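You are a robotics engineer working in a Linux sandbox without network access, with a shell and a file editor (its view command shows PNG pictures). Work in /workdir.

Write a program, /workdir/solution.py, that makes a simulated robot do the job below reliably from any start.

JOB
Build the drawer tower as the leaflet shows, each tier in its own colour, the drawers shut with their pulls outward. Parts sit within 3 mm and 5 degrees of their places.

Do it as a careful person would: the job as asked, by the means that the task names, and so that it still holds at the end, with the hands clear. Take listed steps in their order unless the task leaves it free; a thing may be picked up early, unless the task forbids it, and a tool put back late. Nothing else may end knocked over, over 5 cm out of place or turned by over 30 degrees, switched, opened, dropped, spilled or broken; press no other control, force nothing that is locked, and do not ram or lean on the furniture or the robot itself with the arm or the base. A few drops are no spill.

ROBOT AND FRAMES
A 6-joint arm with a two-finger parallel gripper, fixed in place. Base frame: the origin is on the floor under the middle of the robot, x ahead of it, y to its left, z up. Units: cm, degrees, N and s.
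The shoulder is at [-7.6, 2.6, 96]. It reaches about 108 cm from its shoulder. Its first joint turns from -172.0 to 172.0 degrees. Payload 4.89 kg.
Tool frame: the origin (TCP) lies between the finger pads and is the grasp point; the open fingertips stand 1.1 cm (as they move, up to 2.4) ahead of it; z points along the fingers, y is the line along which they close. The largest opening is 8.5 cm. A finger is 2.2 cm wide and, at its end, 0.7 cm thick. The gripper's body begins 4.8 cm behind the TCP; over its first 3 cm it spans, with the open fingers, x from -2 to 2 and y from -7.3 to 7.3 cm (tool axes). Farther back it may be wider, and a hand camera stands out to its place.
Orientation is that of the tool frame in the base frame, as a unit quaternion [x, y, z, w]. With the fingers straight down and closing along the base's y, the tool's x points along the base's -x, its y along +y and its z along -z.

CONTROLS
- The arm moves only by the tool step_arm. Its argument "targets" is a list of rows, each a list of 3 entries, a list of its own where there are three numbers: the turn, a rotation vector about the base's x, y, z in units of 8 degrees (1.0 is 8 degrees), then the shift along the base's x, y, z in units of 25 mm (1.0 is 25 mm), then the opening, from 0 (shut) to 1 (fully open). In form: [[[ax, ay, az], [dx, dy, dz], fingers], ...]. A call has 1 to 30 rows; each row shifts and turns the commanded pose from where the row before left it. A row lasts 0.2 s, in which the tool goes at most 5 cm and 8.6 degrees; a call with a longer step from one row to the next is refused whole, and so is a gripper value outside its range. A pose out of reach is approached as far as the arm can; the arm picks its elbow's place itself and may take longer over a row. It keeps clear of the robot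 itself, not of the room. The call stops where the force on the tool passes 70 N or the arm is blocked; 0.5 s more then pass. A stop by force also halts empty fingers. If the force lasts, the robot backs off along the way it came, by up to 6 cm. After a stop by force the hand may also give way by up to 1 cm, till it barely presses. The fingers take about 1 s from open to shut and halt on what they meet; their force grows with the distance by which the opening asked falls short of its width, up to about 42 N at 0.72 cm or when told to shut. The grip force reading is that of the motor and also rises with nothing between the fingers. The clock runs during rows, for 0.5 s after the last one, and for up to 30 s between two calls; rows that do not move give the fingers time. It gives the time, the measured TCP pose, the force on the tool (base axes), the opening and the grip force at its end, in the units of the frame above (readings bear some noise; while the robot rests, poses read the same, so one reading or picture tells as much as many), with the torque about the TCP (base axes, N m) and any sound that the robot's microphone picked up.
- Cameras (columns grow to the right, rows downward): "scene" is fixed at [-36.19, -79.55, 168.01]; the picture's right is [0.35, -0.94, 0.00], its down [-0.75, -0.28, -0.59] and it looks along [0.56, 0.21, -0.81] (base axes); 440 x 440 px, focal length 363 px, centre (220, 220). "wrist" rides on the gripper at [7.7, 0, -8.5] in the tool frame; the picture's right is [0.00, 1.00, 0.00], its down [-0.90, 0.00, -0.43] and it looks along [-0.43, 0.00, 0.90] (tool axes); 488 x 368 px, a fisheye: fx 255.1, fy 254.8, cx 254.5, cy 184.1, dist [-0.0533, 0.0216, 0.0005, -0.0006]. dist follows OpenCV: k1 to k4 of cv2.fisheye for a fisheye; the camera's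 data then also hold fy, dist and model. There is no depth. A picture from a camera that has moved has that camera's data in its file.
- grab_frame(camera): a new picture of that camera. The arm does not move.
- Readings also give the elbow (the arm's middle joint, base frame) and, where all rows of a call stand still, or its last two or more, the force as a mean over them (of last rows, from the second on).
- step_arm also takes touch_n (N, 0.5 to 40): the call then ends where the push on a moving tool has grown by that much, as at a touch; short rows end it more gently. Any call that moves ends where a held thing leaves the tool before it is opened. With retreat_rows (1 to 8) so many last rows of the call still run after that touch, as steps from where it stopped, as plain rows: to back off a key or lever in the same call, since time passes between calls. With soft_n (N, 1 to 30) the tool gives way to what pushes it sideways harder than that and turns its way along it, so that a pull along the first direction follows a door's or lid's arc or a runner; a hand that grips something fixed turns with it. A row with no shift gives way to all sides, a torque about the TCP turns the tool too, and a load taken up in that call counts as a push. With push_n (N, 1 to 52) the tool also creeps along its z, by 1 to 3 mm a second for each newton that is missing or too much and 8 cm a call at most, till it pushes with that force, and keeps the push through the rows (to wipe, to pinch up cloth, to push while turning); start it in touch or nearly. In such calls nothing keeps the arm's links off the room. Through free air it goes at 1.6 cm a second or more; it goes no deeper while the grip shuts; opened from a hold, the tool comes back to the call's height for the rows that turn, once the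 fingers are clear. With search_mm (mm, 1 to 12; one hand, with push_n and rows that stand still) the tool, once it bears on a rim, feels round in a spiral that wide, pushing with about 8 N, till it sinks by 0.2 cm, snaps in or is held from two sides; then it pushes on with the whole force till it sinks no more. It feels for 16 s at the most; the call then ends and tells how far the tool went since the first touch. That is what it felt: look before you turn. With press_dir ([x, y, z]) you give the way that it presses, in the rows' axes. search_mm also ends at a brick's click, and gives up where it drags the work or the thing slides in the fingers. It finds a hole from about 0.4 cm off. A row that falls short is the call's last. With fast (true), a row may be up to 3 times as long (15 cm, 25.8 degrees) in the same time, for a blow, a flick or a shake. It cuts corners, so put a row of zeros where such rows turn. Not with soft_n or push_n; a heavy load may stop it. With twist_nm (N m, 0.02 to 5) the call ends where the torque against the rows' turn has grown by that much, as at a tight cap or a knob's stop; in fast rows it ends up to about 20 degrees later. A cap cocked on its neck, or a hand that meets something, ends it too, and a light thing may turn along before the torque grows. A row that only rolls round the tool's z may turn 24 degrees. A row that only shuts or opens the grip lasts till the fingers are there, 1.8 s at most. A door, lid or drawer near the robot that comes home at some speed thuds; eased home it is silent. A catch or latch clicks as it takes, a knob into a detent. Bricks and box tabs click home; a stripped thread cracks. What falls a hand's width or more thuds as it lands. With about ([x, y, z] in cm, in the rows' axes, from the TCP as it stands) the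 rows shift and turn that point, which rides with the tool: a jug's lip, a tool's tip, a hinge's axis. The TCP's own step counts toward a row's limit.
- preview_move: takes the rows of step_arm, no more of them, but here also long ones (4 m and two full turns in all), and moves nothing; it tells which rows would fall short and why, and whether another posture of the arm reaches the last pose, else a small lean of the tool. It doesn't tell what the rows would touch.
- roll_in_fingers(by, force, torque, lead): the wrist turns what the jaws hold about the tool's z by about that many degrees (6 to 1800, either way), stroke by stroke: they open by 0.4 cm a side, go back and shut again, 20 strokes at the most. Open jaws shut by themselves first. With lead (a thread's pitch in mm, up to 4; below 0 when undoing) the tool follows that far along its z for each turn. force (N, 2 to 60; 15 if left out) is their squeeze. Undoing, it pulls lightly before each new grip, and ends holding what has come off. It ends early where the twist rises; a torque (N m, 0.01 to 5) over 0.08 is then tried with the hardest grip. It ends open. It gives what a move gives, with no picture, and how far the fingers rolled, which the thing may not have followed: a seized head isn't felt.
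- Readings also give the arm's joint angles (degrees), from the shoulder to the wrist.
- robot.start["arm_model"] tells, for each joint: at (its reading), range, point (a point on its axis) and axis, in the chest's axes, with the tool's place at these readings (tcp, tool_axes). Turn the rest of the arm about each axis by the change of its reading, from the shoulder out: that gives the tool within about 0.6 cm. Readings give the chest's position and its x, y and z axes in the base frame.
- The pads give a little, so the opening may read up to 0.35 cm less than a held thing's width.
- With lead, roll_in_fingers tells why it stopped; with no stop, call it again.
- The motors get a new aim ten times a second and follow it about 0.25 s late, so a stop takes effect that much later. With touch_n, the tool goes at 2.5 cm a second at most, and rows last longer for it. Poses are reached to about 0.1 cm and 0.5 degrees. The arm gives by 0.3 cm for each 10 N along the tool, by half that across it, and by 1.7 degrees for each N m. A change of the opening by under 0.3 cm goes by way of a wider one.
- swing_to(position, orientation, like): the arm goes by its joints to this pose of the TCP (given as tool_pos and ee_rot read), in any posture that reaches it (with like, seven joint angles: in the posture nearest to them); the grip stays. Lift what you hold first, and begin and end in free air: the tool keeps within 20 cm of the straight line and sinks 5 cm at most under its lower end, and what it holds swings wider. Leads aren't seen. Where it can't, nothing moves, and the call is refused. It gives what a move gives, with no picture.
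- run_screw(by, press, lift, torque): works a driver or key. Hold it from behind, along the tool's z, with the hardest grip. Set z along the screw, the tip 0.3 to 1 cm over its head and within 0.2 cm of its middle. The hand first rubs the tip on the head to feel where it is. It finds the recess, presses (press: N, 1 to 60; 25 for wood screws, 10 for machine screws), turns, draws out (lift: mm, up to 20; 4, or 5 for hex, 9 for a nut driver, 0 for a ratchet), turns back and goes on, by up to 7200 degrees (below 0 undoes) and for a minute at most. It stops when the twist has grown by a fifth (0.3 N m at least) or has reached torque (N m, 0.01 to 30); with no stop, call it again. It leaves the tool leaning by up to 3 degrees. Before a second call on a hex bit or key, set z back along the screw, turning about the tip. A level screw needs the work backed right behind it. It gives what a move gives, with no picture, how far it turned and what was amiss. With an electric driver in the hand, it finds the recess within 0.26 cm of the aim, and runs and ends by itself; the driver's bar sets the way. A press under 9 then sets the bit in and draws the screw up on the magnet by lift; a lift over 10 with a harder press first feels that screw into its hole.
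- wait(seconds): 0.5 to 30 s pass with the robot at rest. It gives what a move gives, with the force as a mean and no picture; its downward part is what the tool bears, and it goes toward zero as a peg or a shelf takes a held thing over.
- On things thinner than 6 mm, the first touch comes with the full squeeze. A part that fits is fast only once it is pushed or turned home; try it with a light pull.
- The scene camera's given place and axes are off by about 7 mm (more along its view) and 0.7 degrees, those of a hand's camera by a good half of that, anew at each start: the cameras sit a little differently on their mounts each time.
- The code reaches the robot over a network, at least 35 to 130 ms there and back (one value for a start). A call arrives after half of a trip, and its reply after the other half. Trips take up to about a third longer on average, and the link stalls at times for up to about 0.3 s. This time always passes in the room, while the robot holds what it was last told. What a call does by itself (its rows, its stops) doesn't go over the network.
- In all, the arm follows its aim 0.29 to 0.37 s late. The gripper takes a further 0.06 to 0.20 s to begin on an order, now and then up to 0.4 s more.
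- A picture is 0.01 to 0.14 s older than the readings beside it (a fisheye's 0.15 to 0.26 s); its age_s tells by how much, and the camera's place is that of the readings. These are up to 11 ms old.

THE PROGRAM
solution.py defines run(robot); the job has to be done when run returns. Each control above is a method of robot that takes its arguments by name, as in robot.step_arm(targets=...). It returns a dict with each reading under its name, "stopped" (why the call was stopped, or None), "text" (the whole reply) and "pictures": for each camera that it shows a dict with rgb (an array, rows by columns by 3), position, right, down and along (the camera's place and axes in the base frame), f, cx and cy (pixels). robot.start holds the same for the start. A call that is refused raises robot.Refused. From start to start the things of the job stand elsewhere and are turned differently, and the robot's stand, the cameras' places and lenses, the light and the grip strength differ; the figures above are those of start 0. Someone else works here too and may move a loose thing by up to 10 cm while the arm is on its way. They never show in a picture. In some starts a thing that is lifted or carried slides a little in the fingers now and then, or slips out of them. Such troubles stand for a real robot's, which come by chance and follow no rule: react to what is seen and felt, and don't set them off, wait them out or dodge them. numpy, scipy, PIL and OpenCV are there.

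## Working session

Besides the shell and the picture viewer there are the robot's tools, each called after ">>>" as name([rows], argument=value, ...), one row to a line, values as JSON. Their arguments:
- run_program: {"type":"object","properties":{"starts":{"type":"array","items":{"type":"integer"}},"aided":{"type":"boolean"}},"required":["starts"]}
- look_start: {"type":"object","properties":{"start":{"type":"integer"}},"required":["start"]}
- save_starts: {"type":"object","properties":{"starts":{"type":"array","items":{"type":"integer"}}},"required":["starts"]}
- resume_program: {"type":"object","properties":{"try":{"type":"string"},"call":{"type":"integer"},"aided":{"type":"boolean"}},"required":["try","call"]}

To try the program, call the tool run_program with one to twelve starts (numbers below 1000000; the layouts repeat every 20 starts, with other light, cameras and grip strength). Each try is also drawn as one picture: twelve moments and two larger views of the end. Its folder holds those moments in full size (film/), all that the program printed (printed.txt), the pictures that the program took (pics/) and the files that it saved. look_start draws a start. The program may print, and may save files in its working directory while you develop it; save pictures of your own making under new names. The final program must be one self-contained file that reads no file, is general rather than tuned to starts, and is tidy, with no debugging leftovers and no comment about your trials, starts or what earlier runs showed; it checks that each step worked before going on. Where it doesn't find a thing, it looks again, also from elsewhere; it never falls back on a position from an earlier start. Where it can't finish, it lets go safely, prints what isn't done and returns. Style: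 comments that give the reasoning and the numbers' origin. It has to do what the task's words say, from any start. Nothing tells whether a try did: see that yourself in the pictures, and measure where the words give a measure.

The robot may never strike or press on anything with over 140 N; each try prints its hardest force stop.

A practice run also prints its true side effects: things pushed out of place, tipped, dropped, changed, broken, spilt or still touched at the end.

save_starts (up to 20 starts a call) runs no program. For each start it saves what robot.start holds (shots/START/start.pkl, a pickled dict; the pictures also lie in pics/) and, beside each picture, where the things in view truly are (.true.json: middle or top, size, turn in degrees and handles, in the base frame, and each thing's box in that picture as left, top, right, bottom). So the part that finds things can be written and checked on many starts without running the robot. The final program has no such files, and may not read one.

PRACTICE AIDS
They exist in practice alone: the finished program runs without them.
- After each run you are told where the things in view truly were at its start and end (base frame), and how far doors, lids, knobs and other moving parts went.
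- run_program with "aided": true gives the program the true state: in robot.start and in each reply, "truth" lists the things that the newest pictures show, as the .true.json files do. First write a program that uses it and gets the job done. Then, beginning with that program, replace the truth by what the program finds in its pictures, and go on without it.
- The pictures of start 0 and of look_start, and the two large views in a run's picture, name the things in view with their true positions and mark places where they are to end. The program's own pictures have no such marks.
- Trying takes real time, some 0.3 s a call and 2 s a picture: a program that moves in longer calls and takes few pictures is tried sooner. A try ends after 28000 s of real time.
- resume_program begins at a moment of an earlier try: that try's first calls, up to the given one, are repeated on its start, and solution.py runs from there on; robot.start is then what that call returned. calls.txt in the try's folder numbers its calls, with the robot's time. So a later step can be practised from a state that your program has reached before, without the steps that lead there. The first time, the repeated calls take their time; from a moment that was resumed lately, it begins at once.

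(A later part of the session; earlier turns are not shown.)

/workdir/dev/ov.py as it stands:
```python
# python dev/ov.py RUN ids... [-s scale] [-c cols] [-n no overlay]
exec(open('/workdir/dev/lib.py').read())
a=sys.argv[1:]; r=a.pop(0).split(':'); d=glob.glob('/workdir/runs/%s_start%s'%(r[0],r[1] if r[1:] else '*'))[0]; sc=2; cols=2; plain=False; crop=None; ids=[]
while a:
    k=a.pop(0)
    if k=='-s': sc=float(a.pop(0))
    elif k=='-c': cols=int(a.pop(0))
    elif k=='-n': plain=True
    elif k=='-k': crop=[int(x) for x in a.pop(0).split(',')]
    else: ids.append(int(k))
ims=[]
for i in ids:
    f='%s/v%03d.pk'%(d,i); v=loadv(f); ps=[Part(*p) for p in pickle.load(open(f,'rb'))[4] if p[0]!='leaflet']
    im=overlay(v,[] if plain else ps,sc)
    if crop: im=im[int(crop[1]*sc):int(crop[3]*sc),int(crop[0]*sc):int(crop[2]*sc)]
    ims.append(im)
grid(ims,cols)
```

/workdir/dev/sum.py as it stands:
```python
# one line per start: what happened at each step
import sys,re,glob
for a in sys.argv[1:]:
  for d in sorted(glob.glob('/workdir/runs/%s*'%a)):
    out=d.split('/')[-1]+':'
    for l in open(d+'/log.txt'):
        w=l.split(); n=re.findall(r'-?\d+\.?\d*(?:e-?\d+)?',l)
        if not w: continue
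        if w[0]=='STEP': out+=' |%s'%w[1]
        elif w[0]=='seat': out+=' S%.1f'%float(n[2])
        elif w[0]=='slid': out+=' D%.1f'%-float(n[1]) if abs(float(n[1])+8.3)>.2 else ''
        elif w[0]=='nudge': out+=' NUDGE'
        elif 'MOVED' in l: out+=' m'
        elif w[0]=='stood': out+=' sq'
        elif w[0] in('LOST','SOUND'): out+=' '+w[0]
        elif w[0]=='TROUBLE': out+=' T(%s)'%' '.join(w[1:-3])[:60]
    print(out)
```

>>> run_program(starts=[1130,1131,1132,1133,1134,1135,1136,1137,1138,1139,1143,1144])

```text
start 1130: the program ran to its end; ended at 1085 s after 631 calls; force stops 0; side effects: none; picture: runs/055_start1130/film.png
truly, at the start (base frame, cm): tower base middle [64.8, -13.8, 77.8], turned 135.0 degrees; side panel middle [71.2, -50.9, 78.6], turned 173.0 degrees; side panel middle [67.6, -50.5, 78.6], turned 173.0 degrees; wide drawer middle [66.4, 9.6, 77.6], turned 3.0 degrees; divider middle [50.0, -48.4, 77.3], turned 173.0 degrees; divider middle [47.0, -48.0, 77.3], turned 173.0 degrees; deck middle [48.5, 21.7, 78.2], turned 3.0 degrees; side panel middle [64.1, -50.1, 78.6], turned 173.0 degrees; side panel middle [60.5, -49.6, 78.6], turned 173.0 degrees; small drawer middle [70.8, -38.1, 77.6], turned 173.0 degrees; small drawer middle [62.3, -37.1, 77.6], turned 173.0 degrees; deck middle [65.7, 22.7, 78.2], turned 3.0 degrees; side panel middle [56.9, -49.2, 78.6], turned 173.0 degrees; side panel middle [53.3, -48.8, 78.6], turned 173.0 degrees; small drawer middle [46.4, -16.6, 77.1], turned -41.0 degrees; small drawer middle [45.2, -35.0, 77.6], turned 173.0 degrees
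truly, at the end (base frame, cm): tower base middle [65.3, -8.5, 77.8], turned -98.0 degrees; side panel middle [64.5, -15.0, 78.3], turned -98.0 degrees; side panel middle [66.3, -2.0, 78.3], turned -98.0 degrees; wide drawer middle [64.6, -8.5, 78.1], turned -98.0 degrees; deck middle [65.4, -8.6, 83.3], turned -98.0 degrees; side panel middle [64.6, -15.1, 83.7], turned -98.0 degrees; side panel middle [66.4, -2.1, 83.7], turned -98.0 degrees; small drawer middle [64.2, -11.6, 83.5], turned -98.0 degrees; small drawer middle [65.1, -5.5, 83.5], turned -98.0 degrees; deck middle [65.4, -8.6, 88.7], turned -98.0 degrees; side panel middle [64.5, -15.1, 89.1], turned -98.0 degrees; side panel middle [66.3, -2.1, 89.1], turned -98.0 degrees; small drawer middle [65.1, -5.5, 88.9], turned -98.0 degrees; small drawer middle [64.3, -11.5, 88.9], turned -98.0 degrees; tower lid middle [65.3, -8.6, 92.6], turned -98.0 degrees; pen cup middle [67.0, -12.1, 95.3], turned 172.0 degrees
The tower is built and its drawers are shut.

start 1131: the program ran to its end; ended at 1295 s after 742 calls; force stops 0; side effects: none; picture: runs/055_start1131/film.png
truly, at the start (base frame, cm): tower base middle [39.5, -54.1, 77.8], turned -118.0 degrees; side panel middle [21.6, -87.7, 78.6], turned 136.0 degrees; side panel middle [18.9, -85.2, 78.6], turned 136.0 degrees; wide drawer middle [29.8, -37.9, 77.1], turned -141.0 degrees; divider middle [6.0, -73.0, 77.3], turned 136.0 degrees; divider middle [3.9, -70.9, 77.3], turned 136.0 degrees; deck middle [54.9, -21.5, 78.2], turned -44.0 degrees; side panel middle [16.3, -82.8, 78.6], turned 136.0 degrees; side panel middle [13.7, -80.3, 78.6], turned 136.0 degrees; small drawer middle [28.9, -77.3, 77.6],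 turned 136.0 degrees; small drawer middle [22.7, -71.3, 77.6], turned 136.0 degrees; deck middle [67.4, -33.4, 78.2], turned -44.0 degrees; side panel middle [11.1, -77.8, 78.6], turned 136.0 degrees; side panel middle [8.5, -75.3, 78.6], turned 136.0 degrees; small drawer middle [21.7, -49.6, 77.1], turned 55.0 degrees; small drawer middle [10.2, -59.5, 77.6], turned 136.0 degrees
truly, at the end (base frame, cm): tower base middle [41.2, -52.2, 77.8], turned -146.0 degrees; side panel middle [35.8, -56.0, 78.3], turned -145.0 degrees; side panel middle [46.6, -48.6, 78.3], turned -145.0 degrees; wide drawer middle [40.7, -51.6, 78.1], turned -146.0 degrees; deck middle [41.2, -52.3, 83.3], turned -146.0 degrees; side panel middle [35.8, -56.0, 83.7], turned -146.0 degrees; side panel middle [46.5, -48.6, 83.7], turned -145.0 degrees; small drawer middle [43.3, -49.9, 83.5], turned -145.0 degrees; small drawer middle [38.3, -53.4, 83.5], turned -146.0 degrees; deck middle [41.1, -52.3, 88.7], turned -145.0 degrees; side panel middle [35.7, -56.1, 89.1], turned -145.0 degrees; side panel middle [46.5, -48.6, 89.1], turned -145.0 degrees; small drawer middle [38.1, -53.5, 88.9], turned -145.0 degrees; small drawer middle [43.2, -50.0, 88.9], turned -145.0 degrees; tower lid middle [41.1, -52.4, 92.6], turned -145.0 degrees; pen cup middle [39.7, -56.0, 95.3], turned -55.0 degrees
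Trouble: the blue deck does not stand as it was last seen.
Trouble: a part slipped out of the fingers.
The tower is built and its drawers are shut.

start 1132: the program ran to its end; ended at 658 s after 323 calls; force stops 0; side effects: none; picture: runs/055_start1132/film.png
truly, at the start (base frame, cm): tower base middle [46.5, -62.6, 77.8], turned -132.0 degrees; side panel middle [29.5, -87.5, 78.6], turned 135.0 degrees; side panel middle [26.9, -84.9, 78.6], turned 135.0 degrees; wide drawer middle [63.2, -43.6, 77.6], turned -50.0 degrees; divider middle [14.3, -72.3, 77.3], turned 135.0 degrees; divider middle [12.2, -70.2, 77.3], turned 135.0 degrees; deck middle [62.1, -22.0, 78.2], turned -50.0 degrees; side panel middle [24.4, -82.4, 78.6], turned 135.0 degrees; side panel middle [21.8, -79.8, 78.6], turned 135.0 degrees; small drawer middle [37.1, -77.2, 77.6], turned 135.0 degrees; small drawer middle [29.2, -70.1, 77.6], turned -125.0 degrees; deck middle [73.3, -35.1, 78.2], turned -50.0 degrees; side panel middle [19.3, -77.3, 78.6], turned 135.0 degrees; side panel middle [16.7, -74.7, 78.6], turned 135.0 degrees; small drawer middle [18.7, -62.4, 77.6], turned -126.0 degrees; small drawer middle [29.8, -46.3, 77.1], turned 178.0 degrees
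truly, at the end (base frame, cm): tower base middle [45.8, -48.9, 77.8], turned -141.0 degrees; side panel middle [50.8, -44.7, 78.3], turned -141.0 degrees; side panel middle [61.3, -66.3, 75.4], turned 33.0 degrees; wide drawer middle [63.2, -43.6, 77.6], turned -50.0 degrees; divider middle [14.3, -72.3, 77.3], turned 135.0 degrees; divider middle [12.2, -70.2, 77.3], turned 135.0 degrees; deck middle [62.1, -22.0, 78.2], turned -50.0 degrees; side panel middle [24.4, -82.4, 78.6], turned 135.0 degrees; side panel middle [21.8, -79.8, 78.6], turned 135.0 degrees; small drawer middle [37.1, -77.2, 77.6], turned 135.0 degrees; small drawer middle [29.2, -70.1, 77.6], turned -125.0 degrees; deck middle [73.3, -35.1, 78.2], turned -50.0 degrees; side panel middle [19.3, -77.3, 78.6], turned 135.0 degrees; side panel middle [16.7, -74.7, 78.6], turned 135.0 degrees; small drawer middle [18.7, -62.4, 77.6], turned -126.0 degrees; small drawer middle [29.8, -46.3, 77.1], turned 178.0 degrees
Trouble: a part slipped out of the fingers.
Trouble: no pink side was found.
Trouble: no pink side was found.
Trouble: no pink side was found.
Trouble: no pink side was found.
Trouble: no pink side was found.
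Trouble: no pink side was found.
Trouble: no pink side was found.
Stopped: 7 tries in a row failed. Not done: pink side, pink wide drawer, yellow divider, yellow divider, white deck, white side, white side, blue deck, blue side, blue side, blue top, white small drawer, white small drawer, blue small drawer, blue small drawer, pink cup.

start 1133: the program ran to its end; ended at 1096 s after 643 calls; force stops 0; side effects: none; picture: runs/055_start1133/film.png
truly, at the start (base frame, cm): tower base middle [42.5, -61.3, 77.8], turned 93.0 degrees; side panel middle [25.9, -89.4, 78.6], turned 135.0 degrees; side panel middle [23.3, -86.9, 78.6], turned 135.0 degrees; wide drawer middle [59.3, -48.3, 77.6], turned -45.0 degrees; divider middle [10.6, -74.4, 77.3], turned 135.0 degrees; divider middle [8.5, -72.3, 77.3], turned 135.0 degrees; deck middle [56.3, -26.9, 78.2], turned -45.0 degrees; side panel middle [20.8, -84.3, 78.6], turned 135.0 degrees; side panel middle [18.2, -81.8, 78.6], turned 135.0 degrees; small drawer middle [33.4, -79.0, 77.6], turned 135.0 degrees; small drawer middle [26.5, -48.7, 77.1], turned -72.0 degrees; deck middle [68.6, -38.9, 78.2], turned -45.0 degrees; side panel middle [15.6, -79.3, 78.6], turned 135.0 degrees; side panel middle [13.1, -76.8, 78.6], turned 135.0 degrees; small drawer middle [21.1, -67.0, 77.6], turned 135.0 degrees; small drawer middle [15.0, -60.9, 77.6], turned 135.0 degrees
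truly, at the end (base frame, cm): tower base middle [45.3, -58.8, 77.8], turned -146.0 degrees; side panel middle [39.9, -62.5, 78.3], turned -146.0 degrees; side panel middle [50.7, -55.1, 78.3], turned -145.0 degrees; wide drawer middle [44.8, -58.2, 78.1], turned -146.0 degrees; deck middle [45.3, -58.8, 83.3], turned -146.0 degrees; side panel middle [39.9, -62.6, 83.7], turned -145.0 degrees; side panel middle [50.7, -55.1, 83.7], turned -146.0 degrees; small drawer middle [42.2, -60.0, 83.5], turned -145.0 degrees; small drawer middle [47.4, -56.5, 83.5], turned -145.0 degrees; deck middle [45.2, -58.8, 88.7], turned -145.0 degrees; side panel middle [39.8, -62.5, 89.1], turned -145.0 degrees; side panel middle [50.6, -55.0, 89.1], turned -145.0 degrees; small drawer middle [42.2, -60.0, 88.9], turned -145.0 degrees; small drawer middle [47.3, -56.4, 88.9], turned -145.0 degrees; tower lid middle [45.2, -58.8, 92.6], turned -145.0 degrees; pen cup middle [43.7, -62.3, 95.3], turned 35.0 degrees
The tower is built and its drawers are shut.

start 1134: the program ran to its end; ended at 1073 s after 658 calls; force stops 0; side effects: none; picture: runs/055_start1134/film.png
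truly, at the start (base frame, cm): tower base middle [40.4, -53.1, 77.8], turned 108.0 degrees; side panel middle [24.8, -83.4, 78.6], turned 136.0 degrees; side panel middle [22.3, -80.9, 78.6], turned 136.0 degrees; wide drawer middle [59.9, -42.4, 77.6], turned -49.0 degrees; divider middle [9.5, -68.6, 77.3], turned 136.0 degrees; divider middle [7.3, -66.5, 77.3], turned 136.0 degrees; deck middle [58.6, -20.8, 78.2], turned -49.0 degrees; side panel middle [19.7, -78.4, 78.6], turned 136.0 degrees; side panel middle [17.1, -75.9, 78.6], turned 136.0 degrees; small drawer middle [32.3, -73.0, 77.6], turned 136.0 degrees; small drawer middle [29.0, -41.1, 77.1], turned -112.0 degrees; deck middle [69.9, -33.8, 78.2], turned -49.0 degrees; side panel middle [14.5, -73.4, 78.6], turned 136.0 degrees; side panel middle [11.9, -70.9, 78.6], turned 136.0 degrees; small drawer middle [19.9, -61.1, 77.6], turned 136.0 degrees; small drawer middle [13.7, -55.1, 77.6], turned 136.0 degrees
truly, at the end (base frame, cm): tower base middle [44.3, -50.1, 77.8], turned -142.0 degrees; side panel middle [39.2, -54.2, 78.3], turned -142.0 degrees; side panel middle [49.5, -46.1, 78.3], turned -141.0 degrees; wide drawer middle [43.7, -49.6, 78.1], turned -142.0 degrees; deck middle [44.4, -50.2, 83.3], turned -142.0 degrees; side panel middle [39.2, -54.2, 83.7], turned -142.0 degrees; side panel middle [49.5, -46.1, 83.7], turned -141.0 degrees; small drawer middle [41.5, -51.5, 83.5], turned -142.0 degrees; small drawer middle [46.4, -47.6, 83.5], turned -141.0 degrees; deck middle [44.4, -50.1, 88.7], turned -141.0 degrees; side panel middle [39.2, -54.3, 89.1], turned -141.0 degrees; side panel middle [49.4, -46.0, 89.1], turned -141.0 degrees; small drawer middle [41.4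, -51.6, 88.9], turned -141.0 degrees; small drawer middle [46.3, -47.6, 88.9], turned -141.0 degrees; tower lid middle [44.3, -50.2, 92.6], turned -141.0 degrees; pen cup middle [43.1, -53.8, 95.3], turned -141.0 degrees
The tower is built and its drawers are shut.

start 1135: the program ran to its end; ended at 1143 s after 707 calls; force stops 0; side effects: none; picture: runs/055_start1135/film.png
truly, at the start (base frame, cm): tower base middle [45.1, -67.2, 77.8], turned 58.0 degrees; side panel middle [26.5, -96.1, 78.6], turned 131.0 degrees; side panel middle [24.1, -93.4, 78.6], turned 131.0 degrees; wide drawer middle [59.7, -52.4, 77.6], turned -45.0 degrees; divider middle [12.5, -79.9, 77.3], turned 131.0 degrees; divider middle [10.6, -77.7, 77.3], turned 131.0 degrees; deck middle [56.9, -30.9, 78.2], turned -45.0 degrees; side panel middle [21.8, -90.7, 78.6], turned 131.0 degrees; side panel middle [19.4, -88.0, 78.6], turned 131.0 degrees; small drawer middle [34.0, -84.0, 77.6], turned 67.0 degrees; small drawer middle [26.7, -61.5, 77.1], turned -143.0 degrees; deck middle [69.0, -43.2, 78.2], turned -45.0 degrees; side panel middle [17.1, -85.2, 78.6], turned 131.0 degrees; side panel middle [14.7, -82.5, 78.6], turned 131.0 degrees; small drawer middle [23.6, -73.4, 77.6], turned 131.0 degrees; small drawer middle [33.5, -49.1, 77.1], turned 166.0 degrees
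truly, at the end (base frame, cm): tower base middle [47.8, -65.8, 77.8], turned -147.0 degrees; side panel middle [42.3, -69.4, 78.3], turned -147.0 degrees; side panel middle [53.3, -62.3, 78.3], turned -147.0 degrees; wide drawer middle [47.4, -65.2, 78.1], turned -147.0 degrees; deck middle [47.9, -65.9, 83.3], turned -147.0 degrees; side panel middle [42.4, -69.5, 83.7], turned -147.0 degrees; side panel middle [53.4, -62.4, 83.7], turned -147.0 degrees; small drawer middle [44.8, -67.0, 83.5], turned -147.0 degrees; small drawer middle [50.1, -63.6, 83.5], turned -147.0 degrees; deck middle [47.9, -66.0, 88.7], turned -147.0 degrees; side panel middle [42.3, -69.5, 89.1], turned -147.0 degrees; side panel middle [53.3, -62.4, 89.1], turned -147.0 degrees; small drawer middle [44.8, -67.1, 88.9], turned -147.0 degrees; small drawer middle [50.1, -63.7, 88.9], turned -147.0 degrees; tower lid middle [47.8, -66.0, 92.6], turned -147.0 degrees; pen cup middle [46.2, -69.6, 95.3], turned -57.0 degrees
The tower is built and its drawers are shut.

start 1136: the program ran to its end; ended at 1237 s after 738 calls; force stops 0; side effects: none; picture: runs/055_start1136/film.png
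truly, at the start (base frame, cm): tower base middle [35.6, -57.3, 77.8], turned -8.0 degrees; side panel middle [25.9, -91.0, 78.6], turned 135.0 degrees; side panel middle [23.4, -88.5, 78.6], turned 135.0 degrees; wide drawer middle [61.0, -48.3, 77.6], turned -47.0 degrees; divider middle [10.8, -75.9, 77.3], turned 135.0 degrees; divider middle [8.7, -73.8, 77.3], turned 135.0 degrees; deck middle [58.8, -26.7, 78.2], turned -47.0 degrees; side panel middle [20.8, -85.9, 78.6], turned 135.0 degrees; side panel middle [18.3, -83.4, 78.6], turned 135.0 degrees; small drawer middle [52.8, -64.8, 77.1], turned -79.0 degrees; small drawer middle [27.5, -74.6, 77.6], turned 135.0 degrees; deck middle [70.6, -39.2, 78.2], turned -47.0 degrees; side panel middle [15.8, -80.8, 78.6], turned 135.0 degrees; side panel middle [13.2, -78.3, 78.6], turned 135.0 degrees; small drawer middle [21.4, -68.6, 77.6], turned 135.0 degrees; small drawer middle [15.3, -62.5, 77.6], turned 135.0 degrees
truly, at the end (base frame, cm): tower base middle [39.5, -56.9, 77.8], turned -164.0 degrees; side panel middle [33.2, -58.7, 78.3], turned -164.0 degrees; side panel middle [45.8, -55.2, 78.3], turned -165.0 degrees; wide drawer middle [39.3, -56.1, 78.1], turned -164.0 degrees; deck middle [39.5, -57.0, 83.3], turned -164.0 degrees; side panel middle [33.2, -58.8, 83.7], turned -165.0 degrees; side panel middle [45.8, -55.2, 83.7], turned -164.0 degrees; small drawer middle [36.3, -57.0, 83.5], turned -163.0 degrees; small drawer middle [42.4, -55.4, 83.5], turned -164.0 degrees; deck middle [39.5, -57.0, 88.7], turned -164.0 degrees; side panel middle [33.1, -58.8, 89.1], turned 15.0 degrees; side panel middle [45.8, -55.2, 89.1], turned -165.0 degrees; small drawer middle [36.2, -57.1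, 88.9], turned -164.0 degrees; small drawer middle [42.3, -55.5, 88.9], turned -164.0 degrees; tower lid middle [39.5, -57.0, 92.6], turned -164.0 degrees; pen cup middle [36.9, -59.9, 95.3], turned 16.0 degrees
Trouble: the blue side does not stand as it was last seen.
The tower is built and its drawers are shut.

start 1137: the program ran to its end; ended at 812 s after 472 calls; force stops 0; side effects: none; picture: runs/055_start1137/film.png
truly, at the start (base frame, cm): tower base middle [47.1, -67.0, 77.8], turned 111.0 degrees; side panel middle [29.5, -94.5, 78.6], turned 135.0 degrees; side panel middle [26.9, -92.0, 78.6], turned 135.0 degrees; wide drawer middle [58.8, -51.0, 77.6], turned -35.0 degrees; divider middle [14.4, -79.4, 77.3], turned 135.0 degrees; divider middle [12.2, -77.3, 77.3], turned 135.0 degrees; deck middle [57.0, -31.1, 78.2], turned -45.0 degrees; side panel middle [24.4, -89.4, 78.6], turned 135.0 degrees; side panel middle [21.8, -86.9, 78.6], turned 135.0 degrees; small drawer middle [33.9, -81.9, 77.6], turned 61.0 degrees; small drawer middle [26.4, -57.5, 77.1], turned 28.0 degrees; deck middle [69.1, -43.4, 78.2], turned -45.0 degrees; side panel middle [19.3, -84.4, 78.6], turned 135.0 degrees; side panel middle [16.8, -81.8, 78.6], turned 135.0 degrees; small drawer middle [24.9, -72.1, 77.6], turned 135.0 degrees; small drawer middle [18.8, -66.0, 77.6], turned 135.0 degrees
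truly, at the end (base frame, cm): tower base middle [47.4, -64.5, 77.8], turned -147.0 degrees; side panel middle [41.9, -68.0, 78.3], turned -147.0 degrees; side panel middle [52.9, -60.9, 78.3], turned -147.0 degrees; wide drawer middle [47.0, -63.7, 78.1], turned -147.0 degrees; deck middle [47.4, -64.5, 83.3], turned -147.0 degrees; side panel middle [41.9, -68.0, 83.7], turned -147.0 degrees; side panel middle [52.9, -60.9, 83.7], turned -147.0 degrees; small drawer middle [31.4, -80.5, 77.6], turned 62.0 degrees; small drawer middle [49.5, -62.1, 83.5], turned -147.0 degrees; deck middle [47.4, -64.5, 88.7], turned -147.0 degrees; side panel middle [41.9, -68.1, 89.1], turned -147.0 degrees; side panel middle [52.9, -60.9, 89.1], turned -147.0 degrees; small drawer middle [24.9, -72.1, 77.6], turned 135.0 degrees; small drawer middle [18.8, -66.0, 77.6], turned 135.0 degrees; tower lid middle [47.4, -64.5, 92.6], turned -147.0 degrees; pen cup middle [5.4, -84.1, 78.1], turned 127.0 degrees
Trouble: the white small drawer is not seen in the fingers.
Trouble: the white small drawer is not seen in the fingers.
Trouble: the white small drawer is not seen in the fingers.
Trouble: the white small drawer is not seen in the fingers.
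Trouble: the white small drawer is not seen in the fingers.
Trouble: the white small drawer is not seen in the fingers.
Trouble: the white small drawer is not seen in the fingers.
Stopped: 7 tries in a row failed. Not done: white small drawer, blue small drawer, blue small drawer, pink cup.

start 1138: the program ran to its end; ended at 1402 s after 835 calls; force stops 0; side effects: none; picture: runs/055_start1138/film.png
truly, at the start (base frame, cm): tower base middle [32.8, -59.6, 77.8], turned 146.0 degrees; side panel middle [26.0, -97.3, 78.6], turned 133.0 degrees; side panel middle [23.6, -94.6, 78.6], turned 133.0 degrees; wide drawer middle [60.2, -55.1, 77.6], turned -63.0 degrees; divider middle [11.5, -81.6, 77.3], turned 133.0 degrees; divider middle [9.5, -79.4, 77.3], turned 133.0 degrees; deck middle [58.7, -32.8, 78.2], turned -48.0 degrees; side panel middle [21.1, -92.0, 78.6], turned 133.0 degrees; side panel middle [18.7, -89.4, 78.6], turned 133.0 degrees; small drawer middle [47.7, -76.1, 77.1], turned -41.0 degrees; small drawer middle [32.6, -87.0, 77.6], turned 71.0 degrees; deck middle [70.2, -45.7, 78.2], turned -48.0 degrees; side panel middle [16.3, -86.7, 78.6], turned 133.0 degrees; side panel middle [13.8, -84.1, 78.6], turned 133.0 degrees; small drawer middle [22.3, -74.7, 77.6], turned 133.0 degrees; small drawer middle [16.5, -68.4, 77.6], turned 133.0 degrees
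truly, at the end (base frame, cm): tower base middle [35.9, -55.5, 77.8], turned -150.0 degrees; side panel middle [30.2, -58.8, 78.3], turned -150.0 degrees; side panel middle [41.5, -52.2, 78.3], turned -150.0 degrees; wide drawer middle [35.4, -54.7, 78.1], turned -149.0 degrees; deck middle [35.9, -55.5, 83.3], turned -150.0 degrees; side panel middle [30.2, -58.9, 83.7], turned -150.0 degrees; side panel middle [41.6, -52.3, 83.7], turned -150.0 degrees; small drawer middle [38.2, -53.2, 83.5], turned -150.0 degrees; small drawer middle [32.8, -56.4, 83.5], turned -150.0 degrees; deck middle [35.9, -55.6, 88.7], turned -150.0 degrees; side panel middle [30.2, -58.9, 89.1], turned -149.0 degrees; side panel middle [41.5, -52.2, 89.1], turned -150.0 degrees; small drawer middle [32.8, -56.5, 88.9], turned -150.0 degrees; small drawer middle [38.2, -53.4, 88.9], turned -150.0 degrees; tower lid middle [35.8, -55.5, 92.6], turned -150.0 degrees; pen cup middle [34.1, -58.9, 95.3], turned 30.0 degrees
Trouble: a part slipped out of the fingers.
The tower is built and its drawers are shut.

start 1139: the program ran to its end; ended at 1270 s after 762 calls; force stops 0; side effects: none; picture: runs/055_start1139/film.png
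truly, at the start (base frame, cm): tower base middle [42.3, -57.1, 77.8], turned -41.0 degrees; side panel middle [22.3, -87.7, 78.6], turned 139.0 degrees; side panel middle [19.6, -85.4, 78.6], turned 139.0 degrees; wide drawer middle [56.5, -42.6, 77.6], turned -45.0 degrees; divider middle [6.2, -73.6, 77.3], turned 139.0 degrees; divider middle [3.9, -71.7, 77.3], turned 139.0 degrees; deck middle [53.7, -21.1, 78.2], turned -45.0 degrees; side panel middle [16.8, -83.0, 78.6], turned 139.0 degrees; side panel middle [14.1, -80.6, 78.6], turned 139.0 degrees; small drawer middle [29.2, -77.0, 77.6], turned 139.0 degrees; small drawer middle [22.7, -71.3, 77.6], turned 139.0 degrees; deck middle [65.8, -33.3, 78.2], turned -45.0 degrees; side panel middle [11.4, -78.3, 78.6], turned 139.0 degrees; side panel middle [8.7, -75.9, 78.6], turned 139.0 degrees; small drawer middle [16.2, -65.6, 77.6], turned 139.0 degrees; small drawer middle [9.8, -60.0, 77.6], turned 139.0 degrees
truly, at the end (base frame, cm): tower base middle [40.5, -58.2, 77.8], turned -149.0 degrees; side panel middle [34.9, -61.6, 78.3], turned -148.0 degrees; side panel middle [46.1, -54.8, 78.3], turned -149.0 degrees; wide drawer middle [40.2, -57.5, 78.1], turned -149.0 degrees; deck middle [40.5, -58.3, 83.3], turned -148.0 degrees; side panel middle [35.0, -61.7, 83.7], turned -148.0 degrees; side panel middle [46.1, -54.9, 83.7], turned -149.0 degrees; small drawer middle [37.5, -59.2, 83.5], turned -148.0 degrees; small drawer middle [42.8, -56.0, 83.5], turned -148.0 degrees; deck middle [40.6, -58.4, 88.7], turned -148.0 degrees; side panel middle [35.0, -61.8, 89.1], turned -148.0 degrees; side panel middle [46.2, -55.0, 89.1], turned -149.0 degrees; small drawer middle [37.5, -59.4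, 88.9], turned -149.0 degrees; small drawer middle [42.8, -56.1, 88.9], turned -148.0 degrees; tower lid middle [40.6, -58.4, 92.6], turned -148.0 degrees; pen cup middle [39.0, -62.0, 95.3], turned -149.0 degrees
Trouble: a part slipped out of the fingers.
Trouble: a part slipped out of the fingers.
The tower is built and its drawers are shut.

start 1143: the program ran to its end; ended at 1034 s after 609 calls; force stops 0; side effects: none; picture: runs/055_start1143/film.png
truly, at the start (base frame, cm): tower base middle [54.1, -67.6, 77.8], turned 111.0 degrees; side panel middle [35.1, -96.1, 78.6], turned 129.0 degrees; side panel middle [32.8, -93.3, 78.6], turned 129.0 degrees; wide drawer middle [67.2, -51.2, 77.6], turned -46.0 degrees; divider middle [21.6, -79.5, 77.3], turned 129.0 degrees; divider middle [19.7, -77.1, 77.3], turned 129.0 degrees; deck middle [64.6, -29.7, 78.2], turned -46.0 degrees; side panel middle [30.6, -90.5, 78.6], turned 129.0 degrees; side panel middle [28.3, -87.7, 78.6], turned 129.0 degrees; small drawer middle [36.4, -51.8, 77.1], turned -76.0 degrees; small drawer middle [41.2, -81.4, 77.6], turned -136.0 degrees; deck middle [76.6, -42.1, 78.2], turned -46.0 degrees; side panel middle [26.0, -84.9, 78.6], turned 129.0 degrees; side panel middle [23.7, -82.1, 78.6], turned 129.0 degrees; small drawer middle [32.9, -73.3, 77.6], turned 129.0 degrees; small drawer middle [27.4, -66.6, 77.6], turned 129.0 degrees
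truly, at the end (base frame, cm): tower base middle [54.5, -63.0, 77.8], turned -172.0 degrees; side panel middle [48.1, -63.9, 78.3], turned -172.0 degrees; side panel middle [61.0, -62.1, 78.3], turned -172.0 degrees; wide drawer middle [54.5, -62.2, 78.1], turned -172.0 degrees; deck middle [54.5, -63.0, 83.3], turned -172.0 degrees; side panel middle [48.0, -63.9, 83.7], turned -172.0 degrees; side panel middle [61.0, -62.1, 83.7], turned -172.0 degrees; small drawer middle [57.4, -61.9, 83.5], turned -172.0 degrees; small drawer middle [51.3, -62.7, 83.5], turned -172.0 degrees; deck middle [54.5, -63.1, 88.7], turned -172.0 degrees; side panel middle [48.1, -64.0, 89.1], turned -172.0 degrees; side panel middle [61.0, -62.1, 89.1], turned -172.0 degrees; small drawer middle [51.3, -62.7, 88.9], turned -172.0 degrees; small drawer middle [57.4, -61.9, 88.9], turned -172.0 degrees; tower lid middle [54.5, -63.0, 92.6], turned -172.0 degrees; pen cup middle [51.6, -65.5, 95.3], turned -172.0 degrees
The tower is built and its drawers are shut.

start 1144: the program ran to its end; ended at 1196 s after 754 calls; force stops 0; side effects: none; picture: runs/055_start1144/film.png
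truly, at the start (base frame, cm): tower base middle [44.1, -29.0, 77.8], turned 174.0 degrees; side panel middle [71.6, -60.9, 78.6], turned -178.0 degrees; side panel middle [68.0, -61.1, 78.6], turned -178.0 degrees; wide drawer middle [65.4, -3.8, 77.6], turned -3.0 degrees; divider middle [50.2, -61.6, 77.3], turned -178.0 degrees; divider middle [47.2, -61.7, 77.3], turned -178.0 degrees; deck middle [49.0, 10.4, 78.2], turned -3.0 degrees; side panel middle [64.4, -61.2, 78.6], turned -178.0 degrees; side panel middle [60.8, -61.3, 78.6], turned -178.0 degrees; small drawer middle [57.7, -17.6, 77.1], turned -89.0 degrees; small drawer middle [71.5, -25.8, 77.1], turned 2.0 degrees; deck middle [66.2, 9.4, 78.2], turned -3.0 degrees; side panel middle [57.2, -61.4, 78.6], turned -178.0 degrees; side panel middle [53.6, -61.5, 78.6], turned -178.0 degrees; small drawer middle [52.1, -48.9, 77.6], turned -178.0 degrees; small drawer middle [43.5, -49.2, 77.6], turned -178.0 degrees
truly, at the end (base frame, cm): tower base middle [47.6, -26.8, 77.8], turned -122.0 degrees; side panel middle [44.3, -32.4, 78.3], turned -122.0 degrees; side panel middle [51.2, -21.2, 78.3], turned -122.0 degrees; wide drawer middle [47.0, -26.4, 78.1], turned -122.0 degrees; deck middle [47.8, -26.8, 83.3], turned -122.0 degrees; side panel middle [44.3, -32.4, 83.7], turned -122.0 degrees; side panel middle [51.2, -21.2, 83.7], turned -122.0 degrees; small drawer middle [45.5, -29.0, 83.5], turned -122.0 degrees; small drawer middle [48.8, -23.7, 83.5], turned -121.0 degrees; deck middle [47.7, -26.8, 88.7], turned -122.0 degrees; side panel middle [44.3, -32.3, 89.1], turned -122.0 degrees; side panel middle [51.1, -21.2, 89.1], turned -122.0 degrees; small drawer middle [45.5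, -28.9, 88.9], turned -122.0 degrees; small drawer middle [48.6, -23.7, 88.9], turned -122.0 degrees; tower lid middle [47.7, -26.7, 92.6], turned -122.0 degrees; pen cup middle [47.7, -30.7, 95.3], turned 148.0 degrees
The tower is built and its drawers are shut.
```

```bash
cd /workdir; python dev/sum.py 055 | cut -c1-330; echo; sed -n '/STEP 2/,$p' runs/055_start1132/log.txt | head -14 | cut -c1-170; sed -n '/STEP 14/,$p' runs/055_start1137/log.txt | head -60 | cut -c1-170; grep -h -B4 LOST runs/04[2-7]*/log.txt runs/05[45]*/log.txt | grep -E "LOST|refit" | cut -c1-70 | paste - - | awk '{print $3,$4,$5,$(NF-12),$(NF-11),$(NF-10),$(NF-9),$(NF-8)}' | head -40
```

```text
055_start1130: |0 |1 m sq m S0.6 m sq m S0.0 |2 S0.0 |3 S0.1 |4 S0.1 |5 S0.2 |6 S0.1 |7 S0.0 |8 m S0.1 |9 S0.1 |10 S0.6 S0.8 sq S0.7 S0.0 |11 S0.1 |12 S0.1 |13 D9.2 D3.2 |14 D9.1 D3.2 |15 D9.2 D3.8 |16 D9.6 m D9.2 D3.8 |17 S0.1
055_start1131: |0 |1 S0.0 |2 m sq S0.0 |3 S0.1 |4 S0.1 |5 m m S0.0 |6 S0.1 |7 S0.5 m sq S0.1 |8 S0.0 |9 T(the blue deck does not stand as it was last seen) S-0.0 |10 S0.1 |11 S0.7 S-0.0 |12 m S0.0 |13 LOST T(a part slipped out of the fingers) D9.4 D9.2 D3.3 |14 m |14 D9.5 D9.3 D3.3 |15 m D9.2 D3.8 |16 |16 D9.1 D3.6 |17 S0.0 NUDG
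055_start1132: |0 |1 LOST T(a part slipped out of the fingers) m sq S-0.0 |2 T(no pink side was found) T(no pink side was found) T(no pink side was found) T(no pink side was found) T(no pink side was found) T(no pink side was found) T(no pink side was found)
055_start1133: |0 |1 S0.0 |2 S0.0 |3 S0.1 |4 S0.1 |5 S0.1 |6 S0.1 |7 S0.0 |8 S0.0 |9 m m S0.1 |10 S0.0 |11 S0.0 |12 m S0.1 |13 D9.2 D3.2 |14 m |14 D9.2 D3.3 |15 m D9.3 D9.2 D3.8 |16 D9.2 D3.9 |17 S-0.4
055_start1134: |0 |1 S0.0 |2 S0.0 |3 S0.1 |4 S0.1 |5 S0.1 |6 S0.8 S0.1 |7 S0.0 |8 S0.7 S0.0 |9 S0.1 |10 S0.0 |11 S0.0 |12 S0.0 |13 D9.2 D3.1 |14 D9.1 D3.4 |15 D9.1 D3.7 |16 D9.3 D3.2 |17 S0.0
055_start1135: |0 |1 S-0.0 |2 S0.0 |3 S0.1 |4 S0.1 |5 m m S0.0 |6 S0.6 S0.1 |7 m sq S-0.0 |8 S0.0 |9 m S0.1 |10 m sq S0.0 |11 S0.1 |12 S0.1 |13 D9.3 D3.3 |14 |14 D9.2 D3.4 |15 D9.2 D3.8 |16 D9.1 D3.7 |17 m S0.0
055_start1136: |0 |1 S0.6 S0.0 |2 S0.1 |3 S0.5 S0.1 |4 S0.2 |5 S-0.0 |6 S0.7 S0.0 |7 S0.0 |8 S0.0 |9 S0.1 |10 S0.0 |11 T(the blue side does not stand as it was last seen) S0.0 |12 S0.1 |13 |13 D9.2 D3.4 |14 |14 D9.2 D3.4 |15 D9.3 D3.9 |16 |16 D9.3 D3.8 |17 m S0.1
055_start1137: |0 |1 S-0.0 |2 S0.0 |3 S0.1 |4 S0.1 |5 S0.1 |6 S0.0 |7 S-0.0 |8 S0.0 |9 S0.1 |10 S-0.0 |11 S-0.0 |12 S0.0 |13 m D9.1 D3.3 |14 T(the white small drawer is not seen in the fingers) T(the white small drawer is not seen in the fingers) T(the white small drawer is not seen in the fingers) T(the white small drawer is no
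055_start1138: |0 |1 S0.0 |2 S1.0 S1.0 m sq S0.7 S0.7 S0.7 S0.7 S0.7 m sq S0.7 S0.7 sq S0.7 S0.7 S0.7 S0.7 S0.7 S0.7 S0.7 sq S0.7 S0.7 S0.7 S0.7 S0.7 S0.7 S0.7 S0.4 S0.0 NUDGE |3 S0.1 |4 S0.2 |5 S0.1 |6 S0.1 |7 S0.1 |8 S0.0 |9 S0.1 |10 S0.1 |11 S0.0 |12 S0.1 |13 D9.2 D3.3 |14 m |14 D9.2 D3.3 |15 LOST T(a part slipped out of the 
055_start1139: |0 LOST T(a part slipped out of the fingers) m LOST T(a part slipped out of the fingers) |1 m sq S-0.0 |2 S0.0 |3 NUDGE S0.5 S0.6 S0.6 S0.1 |4 m S0.1 |5 S0.1 |6 S0.0 |7 m sq S-0.0 |8 S0.0 |9 S0.0 |10 S0.0 |11 m sq S0.0 |12 m S0.0 |13 m |13 D9.2 D3.4 |14 |14 D9.3 D3.4 |15 D9.2 D3.8 |16 m m D9.2 D3.8 |17 m S-0.1
055_start1143: |0 |1 S0.0 |2 S-0.1 |3 S0.1 |4 S0.2 |5 S0.1 |6 S0.0 |7 m sq S-0.0 |8 S0.0 |9 S0.0 |10 S0.0 |11 m sq S0.0 |12 S-0.0 |13 m D9.2 D3.2 |14 m D9.1 D3.3 |15 D9.1 D3.9 |16 D9.2 D3.9 |17 S0.0
055_start1144: |0 |1 S0.0 |2 S0.0 |3 S0.1 |4 m S3.7 S-0.0 |5 m S-0.1 |6 S0.0 |7 S0.0 |8 S0.7 S0.5 sq S-0.0 |9 S0.7 S0.7 S0.0 |10 S0.7 S0.0 |11 S0.7 S0.6 S0.0 |12 S0.0 |13 D9.2 D9.0 D3.7 |14 |14 D9.3 D3.2 |15 D9.2 D3.8 |16 D9.1 D3.8 |17 S0.1

STEP 2 ('side', 'pink') 267.2 call 130
TROUBLE no pink side was found call 130 267.2
  track 41 pink base 0.93 [ 0.01 -0.02 -0.05]
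  refit 44 blue top 0.96 50.0 [0.02 0.01 0.   0.   0.   0.01]
  refit 43 blue deck 0.9 60.8 [ 0.29  0.01 -0.51 -0.   -0.    0.09]
  refit 44 white deck 0.91 45.9 [ 0.01  0.01  0.   -0.    0.   -0.07]
  refit 43 pink wide drawer 0.91 21.3 [-0.   -0.02 -0.    0.   -0.    0.07]
  refit 43 blue small drawer 0.93 27.9 [-0.06  0.03  0.    0.   -0.   -0.31]
around [ 50.82 -44.67  77.  ] 3 lacking [('side', 'pink')]
  refit 48 white small drawer 0.9 25.2 [ 0.03  0.02 -0.   -0.    0.   -0.12]
  refit 47 white small drawer 0.85 25.9 [ 0.3   0.04 -0.5   0.    0.   -0.03]
  refit 47 blue side 0.83 0.0 [-0.02  0.02  0.    0.    0.   -0.02]
  refit 46 blue side 0.82 0.0 [-0.04  0.02 -0.01  0.    0.   -0.16]
  refit 48 white side 0.88 0.0 [ 0.02 -0.06  0.   -0.   -0.   -0.07]
STEP 14 ('small drawer', 'white') 729.6 call 433
  refit 85 white small drawer 0.88 8.4 [0.08 0.01 0.04 0.   0.   0.68]
  gripped 5.8 25.4 [0.24 0.12 0.13] [-0.02  0.01  0.12  0.06  0.22 -0.06]
  taken 86 white small drawer [-0.05  0.17  0.03  0.01 -0.03  0.08]
TROUBLE the white small drawer is not seen in the fingers call 447 753.2
  held 87 white small drawer 0.78 0.17 0.22  [ 0.    0.01 -0.01 -0.04 -0.03  0.18]
TROUBLE the white small drawer is not seen in the fingers call 450 759.1
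  held 88 white small drawer 0.78 0.17 0.22  [ 0.01  0.02 -0.   -0.1   0.    0.14]
TROUBLE the white small drawer is not seen in the fingers call 453 765.3
  held 89 white small drawer 0.78 0.17 0.22  [ 0.01  0.02 -0.   -0.09 -0.02  0.2 ]
TROUBLE the white small drawer is not seen in the fingers call 456 771.6
  held 90 white small drawer 0.78 0.17 0.22  [ 0.01  0.02 -0.   -0.06  0.    0.12]
TROUBLE the white small drawer is not seen in the fingers call 459 777.6
  held 91 white small drawer 0.78 0.16 0.21  [ 0.01  0.    0.   -0.05 -0.01  0.16]
TROUBLE the white small drawer is not seen in the fingers call 462 783.8
  held 92 white small drawer 0.78 0.18 0.23  [ 0.01  0.01 -0.   -0.08 -0.01  0.14]
TROUBLE the white small drawer is not seen in the fingers call 465 789.8
40.83 -54.6 89.61] [ 69.04 -40.2 92.94] 0.0
blue top 0.93 -0. 0.01 0. -0. 0.1
white small drawer [ 20.93 -79.18 82.48] 0.0
blue small drawer [ 9.82 -66.82 82.38] 0.01
white small drawer [ 60.78 -40.45 82.45] 0.0
55.39 -51.55 88.15] [ 55.17 -57.42 89.92] 0.0
25.75 -50.12 89.97] [ 59.32 -30.11 87.21] 0.0
yellow divider 0.95 [ 10.59 -74.37 84.74] 0.0
27.48 -64.42 92.29] refit 19 pink side 0.82
51.3 -44.24 89.52] refit 124 blue small drawer
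18.36 -66.64 81.81] [ 44.03 -58.54 89.68] 0.0
44.22 -58.41 92.53] [ 44.22 -58.41 92.53] 0.0
```

```bash
cd /workdir && python dev/ov.py 055:1137 85 86 87 92 -s 1.5 -c 2; sed -n '/STEP 1 /,/TROUBLE/p' runs/055_start1132/log.txt | cut -c1-170;  sed -n '/STEP 2 /,/STEP 3/p' runs/055_start1138/log.txt | cut -c1-150
```

```text
STEP 1 ('side', 'pink') 123.8 call 52
plan pink side 0.0 [-84.98  64.42  39.69 104.11  90.    50.05] [-57.12  33.43 100.08 133.51  90.    -6.47]
  refit 19 pink side 0.82 0.0 [ 0.05 -0.    0.   -0.    0.    0.13]
  gripped 0.88 35.0 [-0.13 -0.09 -0.03] [ 0.03 -0.04  0.05  0.11  0.04  0.08]
  lifted 0.88 [ 0.06  0.09 -0.4 ] 143.3
  edgewise 20 pink side 8 4.9 [ 0.05 -0.    0.  ]  [-0.   -0.14 -0.08]
  LOST [ 51.3  -44.24  89.52] 0.0 stopped in row 18: the held thing left the tool; the commanded pose is now the measured one
TROUBLE a part slipped out of the fingers call 65 149.1
STEP 2 ('side', 'pink') 176.2 call 81
plan pink side 5.0 [ -75.77   85.63   16.32  131.71  132.22 -130.4 ] [-88.9   42.52 129.78 219.14  69.99 162.21]
  refit 26 pink side 0.86 0.0 [ 0.04  0.01  0.   -0.    0.    0.11]
  gripped 0.88 43.3 [-0.02  0.23 -0.06] [ 0.04  0.02  0.07  0.    0.   -0.03]
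  lifted 0.88 [ 0.    0.29 -0.55] 196.0
  edgewise 27 pink side 7 3.9 [0.03 0.05 0.  ]  [0.02 0.09 0.2 ]
  edgewise 28 pink side 7 2.0 [ 0.   -0.1   0.61]  [ 0.01 -0.02  0.19]
  track 28 pink base 0.83 [-0.02 -0.03  0.14]
  seat [-0.03  0.03  0.97  0.09  0.06  0.28] 0.87
  edgewise 29 pink side 7 2.2 [ 0.1 -0.2  0.3]  [ 0.01 -0.03  0.2 ]
  seat [ 0.   -0.    0.98  0.12 -0.   -0.2 ] 0.93
  edgewise 30 pink side 7 2.0 [ 0.1  -0.15  1.21] MOVED [-0.02 -0.06  0.1 ]
  stood [ 0.04  0.01  0.43 -0.04  0.17  0.02]
  gripped 0.85 42.5 [-0.38  0.06 -0.12] [-0.07  0.05  0.02 -0.06  0.17 -0.09]
  edgewise 31 pink side 7 2.2 [ 0.12  0.05 -0.28]  [-0.   -0.04  0.01]
  seat [ 0.02 -0.06  0.67  0.    0.07 -0.  ] 0.94
  seat [ 0.    0.01  0.68  0.05 -0.02 -0.04] 0.94
  edgewise 32 pink side 7 2.1 [0.1  0.05 0.  ]  [ 0.01 -0.03  0.17]
  seat [-0.02 -0.01  0.67  0.05 -0.01  0.12] 0.94
  edgewise 33 pink side 7 2.1 [0.1  0.05 0.  ]  [-0.02 -0.05  0.18]
  seat [ 0.02  0.01  0.69 -0.03  0.2  -0.15] 0.94
  edgewise 34 pink side 7 1.9 [ 0.12  0.05 -0.28]  [-0.   -0.04  0.2 ]
  seat [-0.06 -0.02  0.69 -0.06 -0.03  0.03] 0.88
  edgewise 35 pink side 7 2.0 [ 0.12  0.05 -0.28]  [ 0.02 -0.02  0.19]
  edgewise 36 pink side 7 3.0 [ 0.1  -0.15  1.97] MOVED [ 0.01 -0.01  0.24]
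  track 36 pink base 0.86 [-0.05  0.04  0.81]
  stood [ 0.05  0.01  0.85  0.25 -0.22 -0.2 ]
  gripped 0.91 43.1 [-0.02  0.1   0.22] [ 0.04  0.01 -0.01 -0.07  0.11  0.01]
  edgewise 37 pink side 7 2.5 [-0.03 -0.05  0.58]  [ 0.01 -0.01  0.1 ]
  seat [-0.02  0.    0.73  0.16  0.07  0.23] 0.91
  edgewise 38 pink side 7 2.4 [-0.03 -0.    0.58]  [0.03 0.01 0.08]
  seat [-0.01  0.02  0.72  0.11  0.06  0.26] 0.91
  edgewise 39 pink side 7 2.2 [ 0.   -0.05  0.29]  [ 0.   -0.02  0.21]
  stood [ 0.01 -0.03  0.03 -0.53 -0.01 -0.36]
  gripped 0.9 42.9 [-0.07  0.14 -0.15] [-0.04  0.02  0.01 -0.17 -0.17  0.18]
  edgewise 40 pink side 7 2.2 [ 0.03 -0.05  0.56]  [ 0.03 -0.02  0.08]
  seat [ 0.01 -0.05  0.69 -0.03  0.01  0.45] 0.9
  edgewise 41 pink side 7 1.9 [ 0.    0.05 -0.56]  [ 0.01 -0.02  0.14]
  seat [ 0.01 -0.    0.67  0.13  0.02 -0.21] 0.88
  edgewise 42 pink side 7 2.0 [ 0.03 -0.05  0.28]  [ 0.   -0.03  0.24]
  seat [ 0.   -0.01  0.69  0.05 -0.15  0.09] 0.88
  edgewise 43 pink side 7 2.0 [ 0.05 -0.1   0.56]  [ 0.   -0.03  0.25]
  seat [ 0.    0.03  0.67  0.03 -0.11  0.01] 0.88
  edgewise 44 pink side 7 2.0 [ 0.05 -0.05  0.56]  [-0.   -0.03  0.27]
  edgewise 45 pink side 7 1.9 [ 0.   -0.05  0.56]  [ 0.02 -0.02  0.24]
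  track 45 pink base 0.87 [-0.08  0.02  0.82]
  seat [ 0.08 -0.05  0.7  -0.08 -0.31  0.11] 0.88
  seat [-0.04 -0.04  0.68  0.    0.27  0.21] 0.88
  edgewise 46 pink side 7 1.9 [-0.03 -0.05  0.56]  [ 0.01 -0.02  0.2 ]
  seat [ 0.03 -0.01  0.7   0.05  0.18  0.12] 0.88
  edgewise 47 pink side 7 1.9 [ 0. -0.  0.]  [-0.   -0.02  0.27]
  stood [-0.02 -0.04 -0.01 -0.08 -0.21 -0.1 ]
  gripped 0.88 42.5 [-0.26  0.1  -0.1 ] [-0.06 -0.07  0.    0.08 -0.11  0.22]
  edgewise 48 pink side 7 2.2 [-0.05 -0.05  0.56]  [-0.02 -0.04  0.19]
  seat [-0.02 -0.08  0.69  0.01 -0.08 -0.11] 0.91
  seat [ 0.03  0.01  0.69  0.01 -0.08 -0.11] 0.91
  edgewise 49 pink side 7 2.2 [-0.03 -0.    0.56]  [0.03 0.01 0.23]
  seat [-0.05 -0.02  0.7   0.01 -0.04 -0.07] 0.91
  seat [-0.02 -0.04  0.7   0.01 -0.04 -0.07] 0.91
  edgewise 50 pink side 7 2.1 [ 0.05 -0.1   0.56]  [ 0.   -0.01  0.21]
  seat [ 0.   -0.01  0.68  0.01 -0.06 -0.09] 0.91
  edgewise 51 pink side 7 2.2 [ 0.   -0.15  0.56]  [0.03 0.   0.19]
  seat [-0.   -0.05  0.68 -0.04 -0.06  0.16] 0.86
  edgewise 52 pink side 7 2.2 [-0.05 -0.05  0.56]  [ 0.01 -0.01  0.2 ]
  seat [ 0.01 -0.01  0.68  0.25  0.15 -0.25] 0.93
  edgewise 53 pink side 7 2.2 [-0.05 -0.05  0.56]  [ 0.01 -0.01  0.25]
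  seat [ 0.07  0.14  0.44  0.47 -0.13  0.07] 0.93
  seat [-0.01  0.03  0.01  0.16  0.1   0.13] 0.93
  nudge 54 [0.41 0.78] MOVED [-0.23  0.    0.12]
  track 54 pink base 0.78 [-0. -0. -0.]
  check 54 pink side 0.81 [ 0.    0.04  0.03  0.01 -0.   -0.1 ] 
STEP 3 ('wide drawer', 'pink') 468.9 call 301
```

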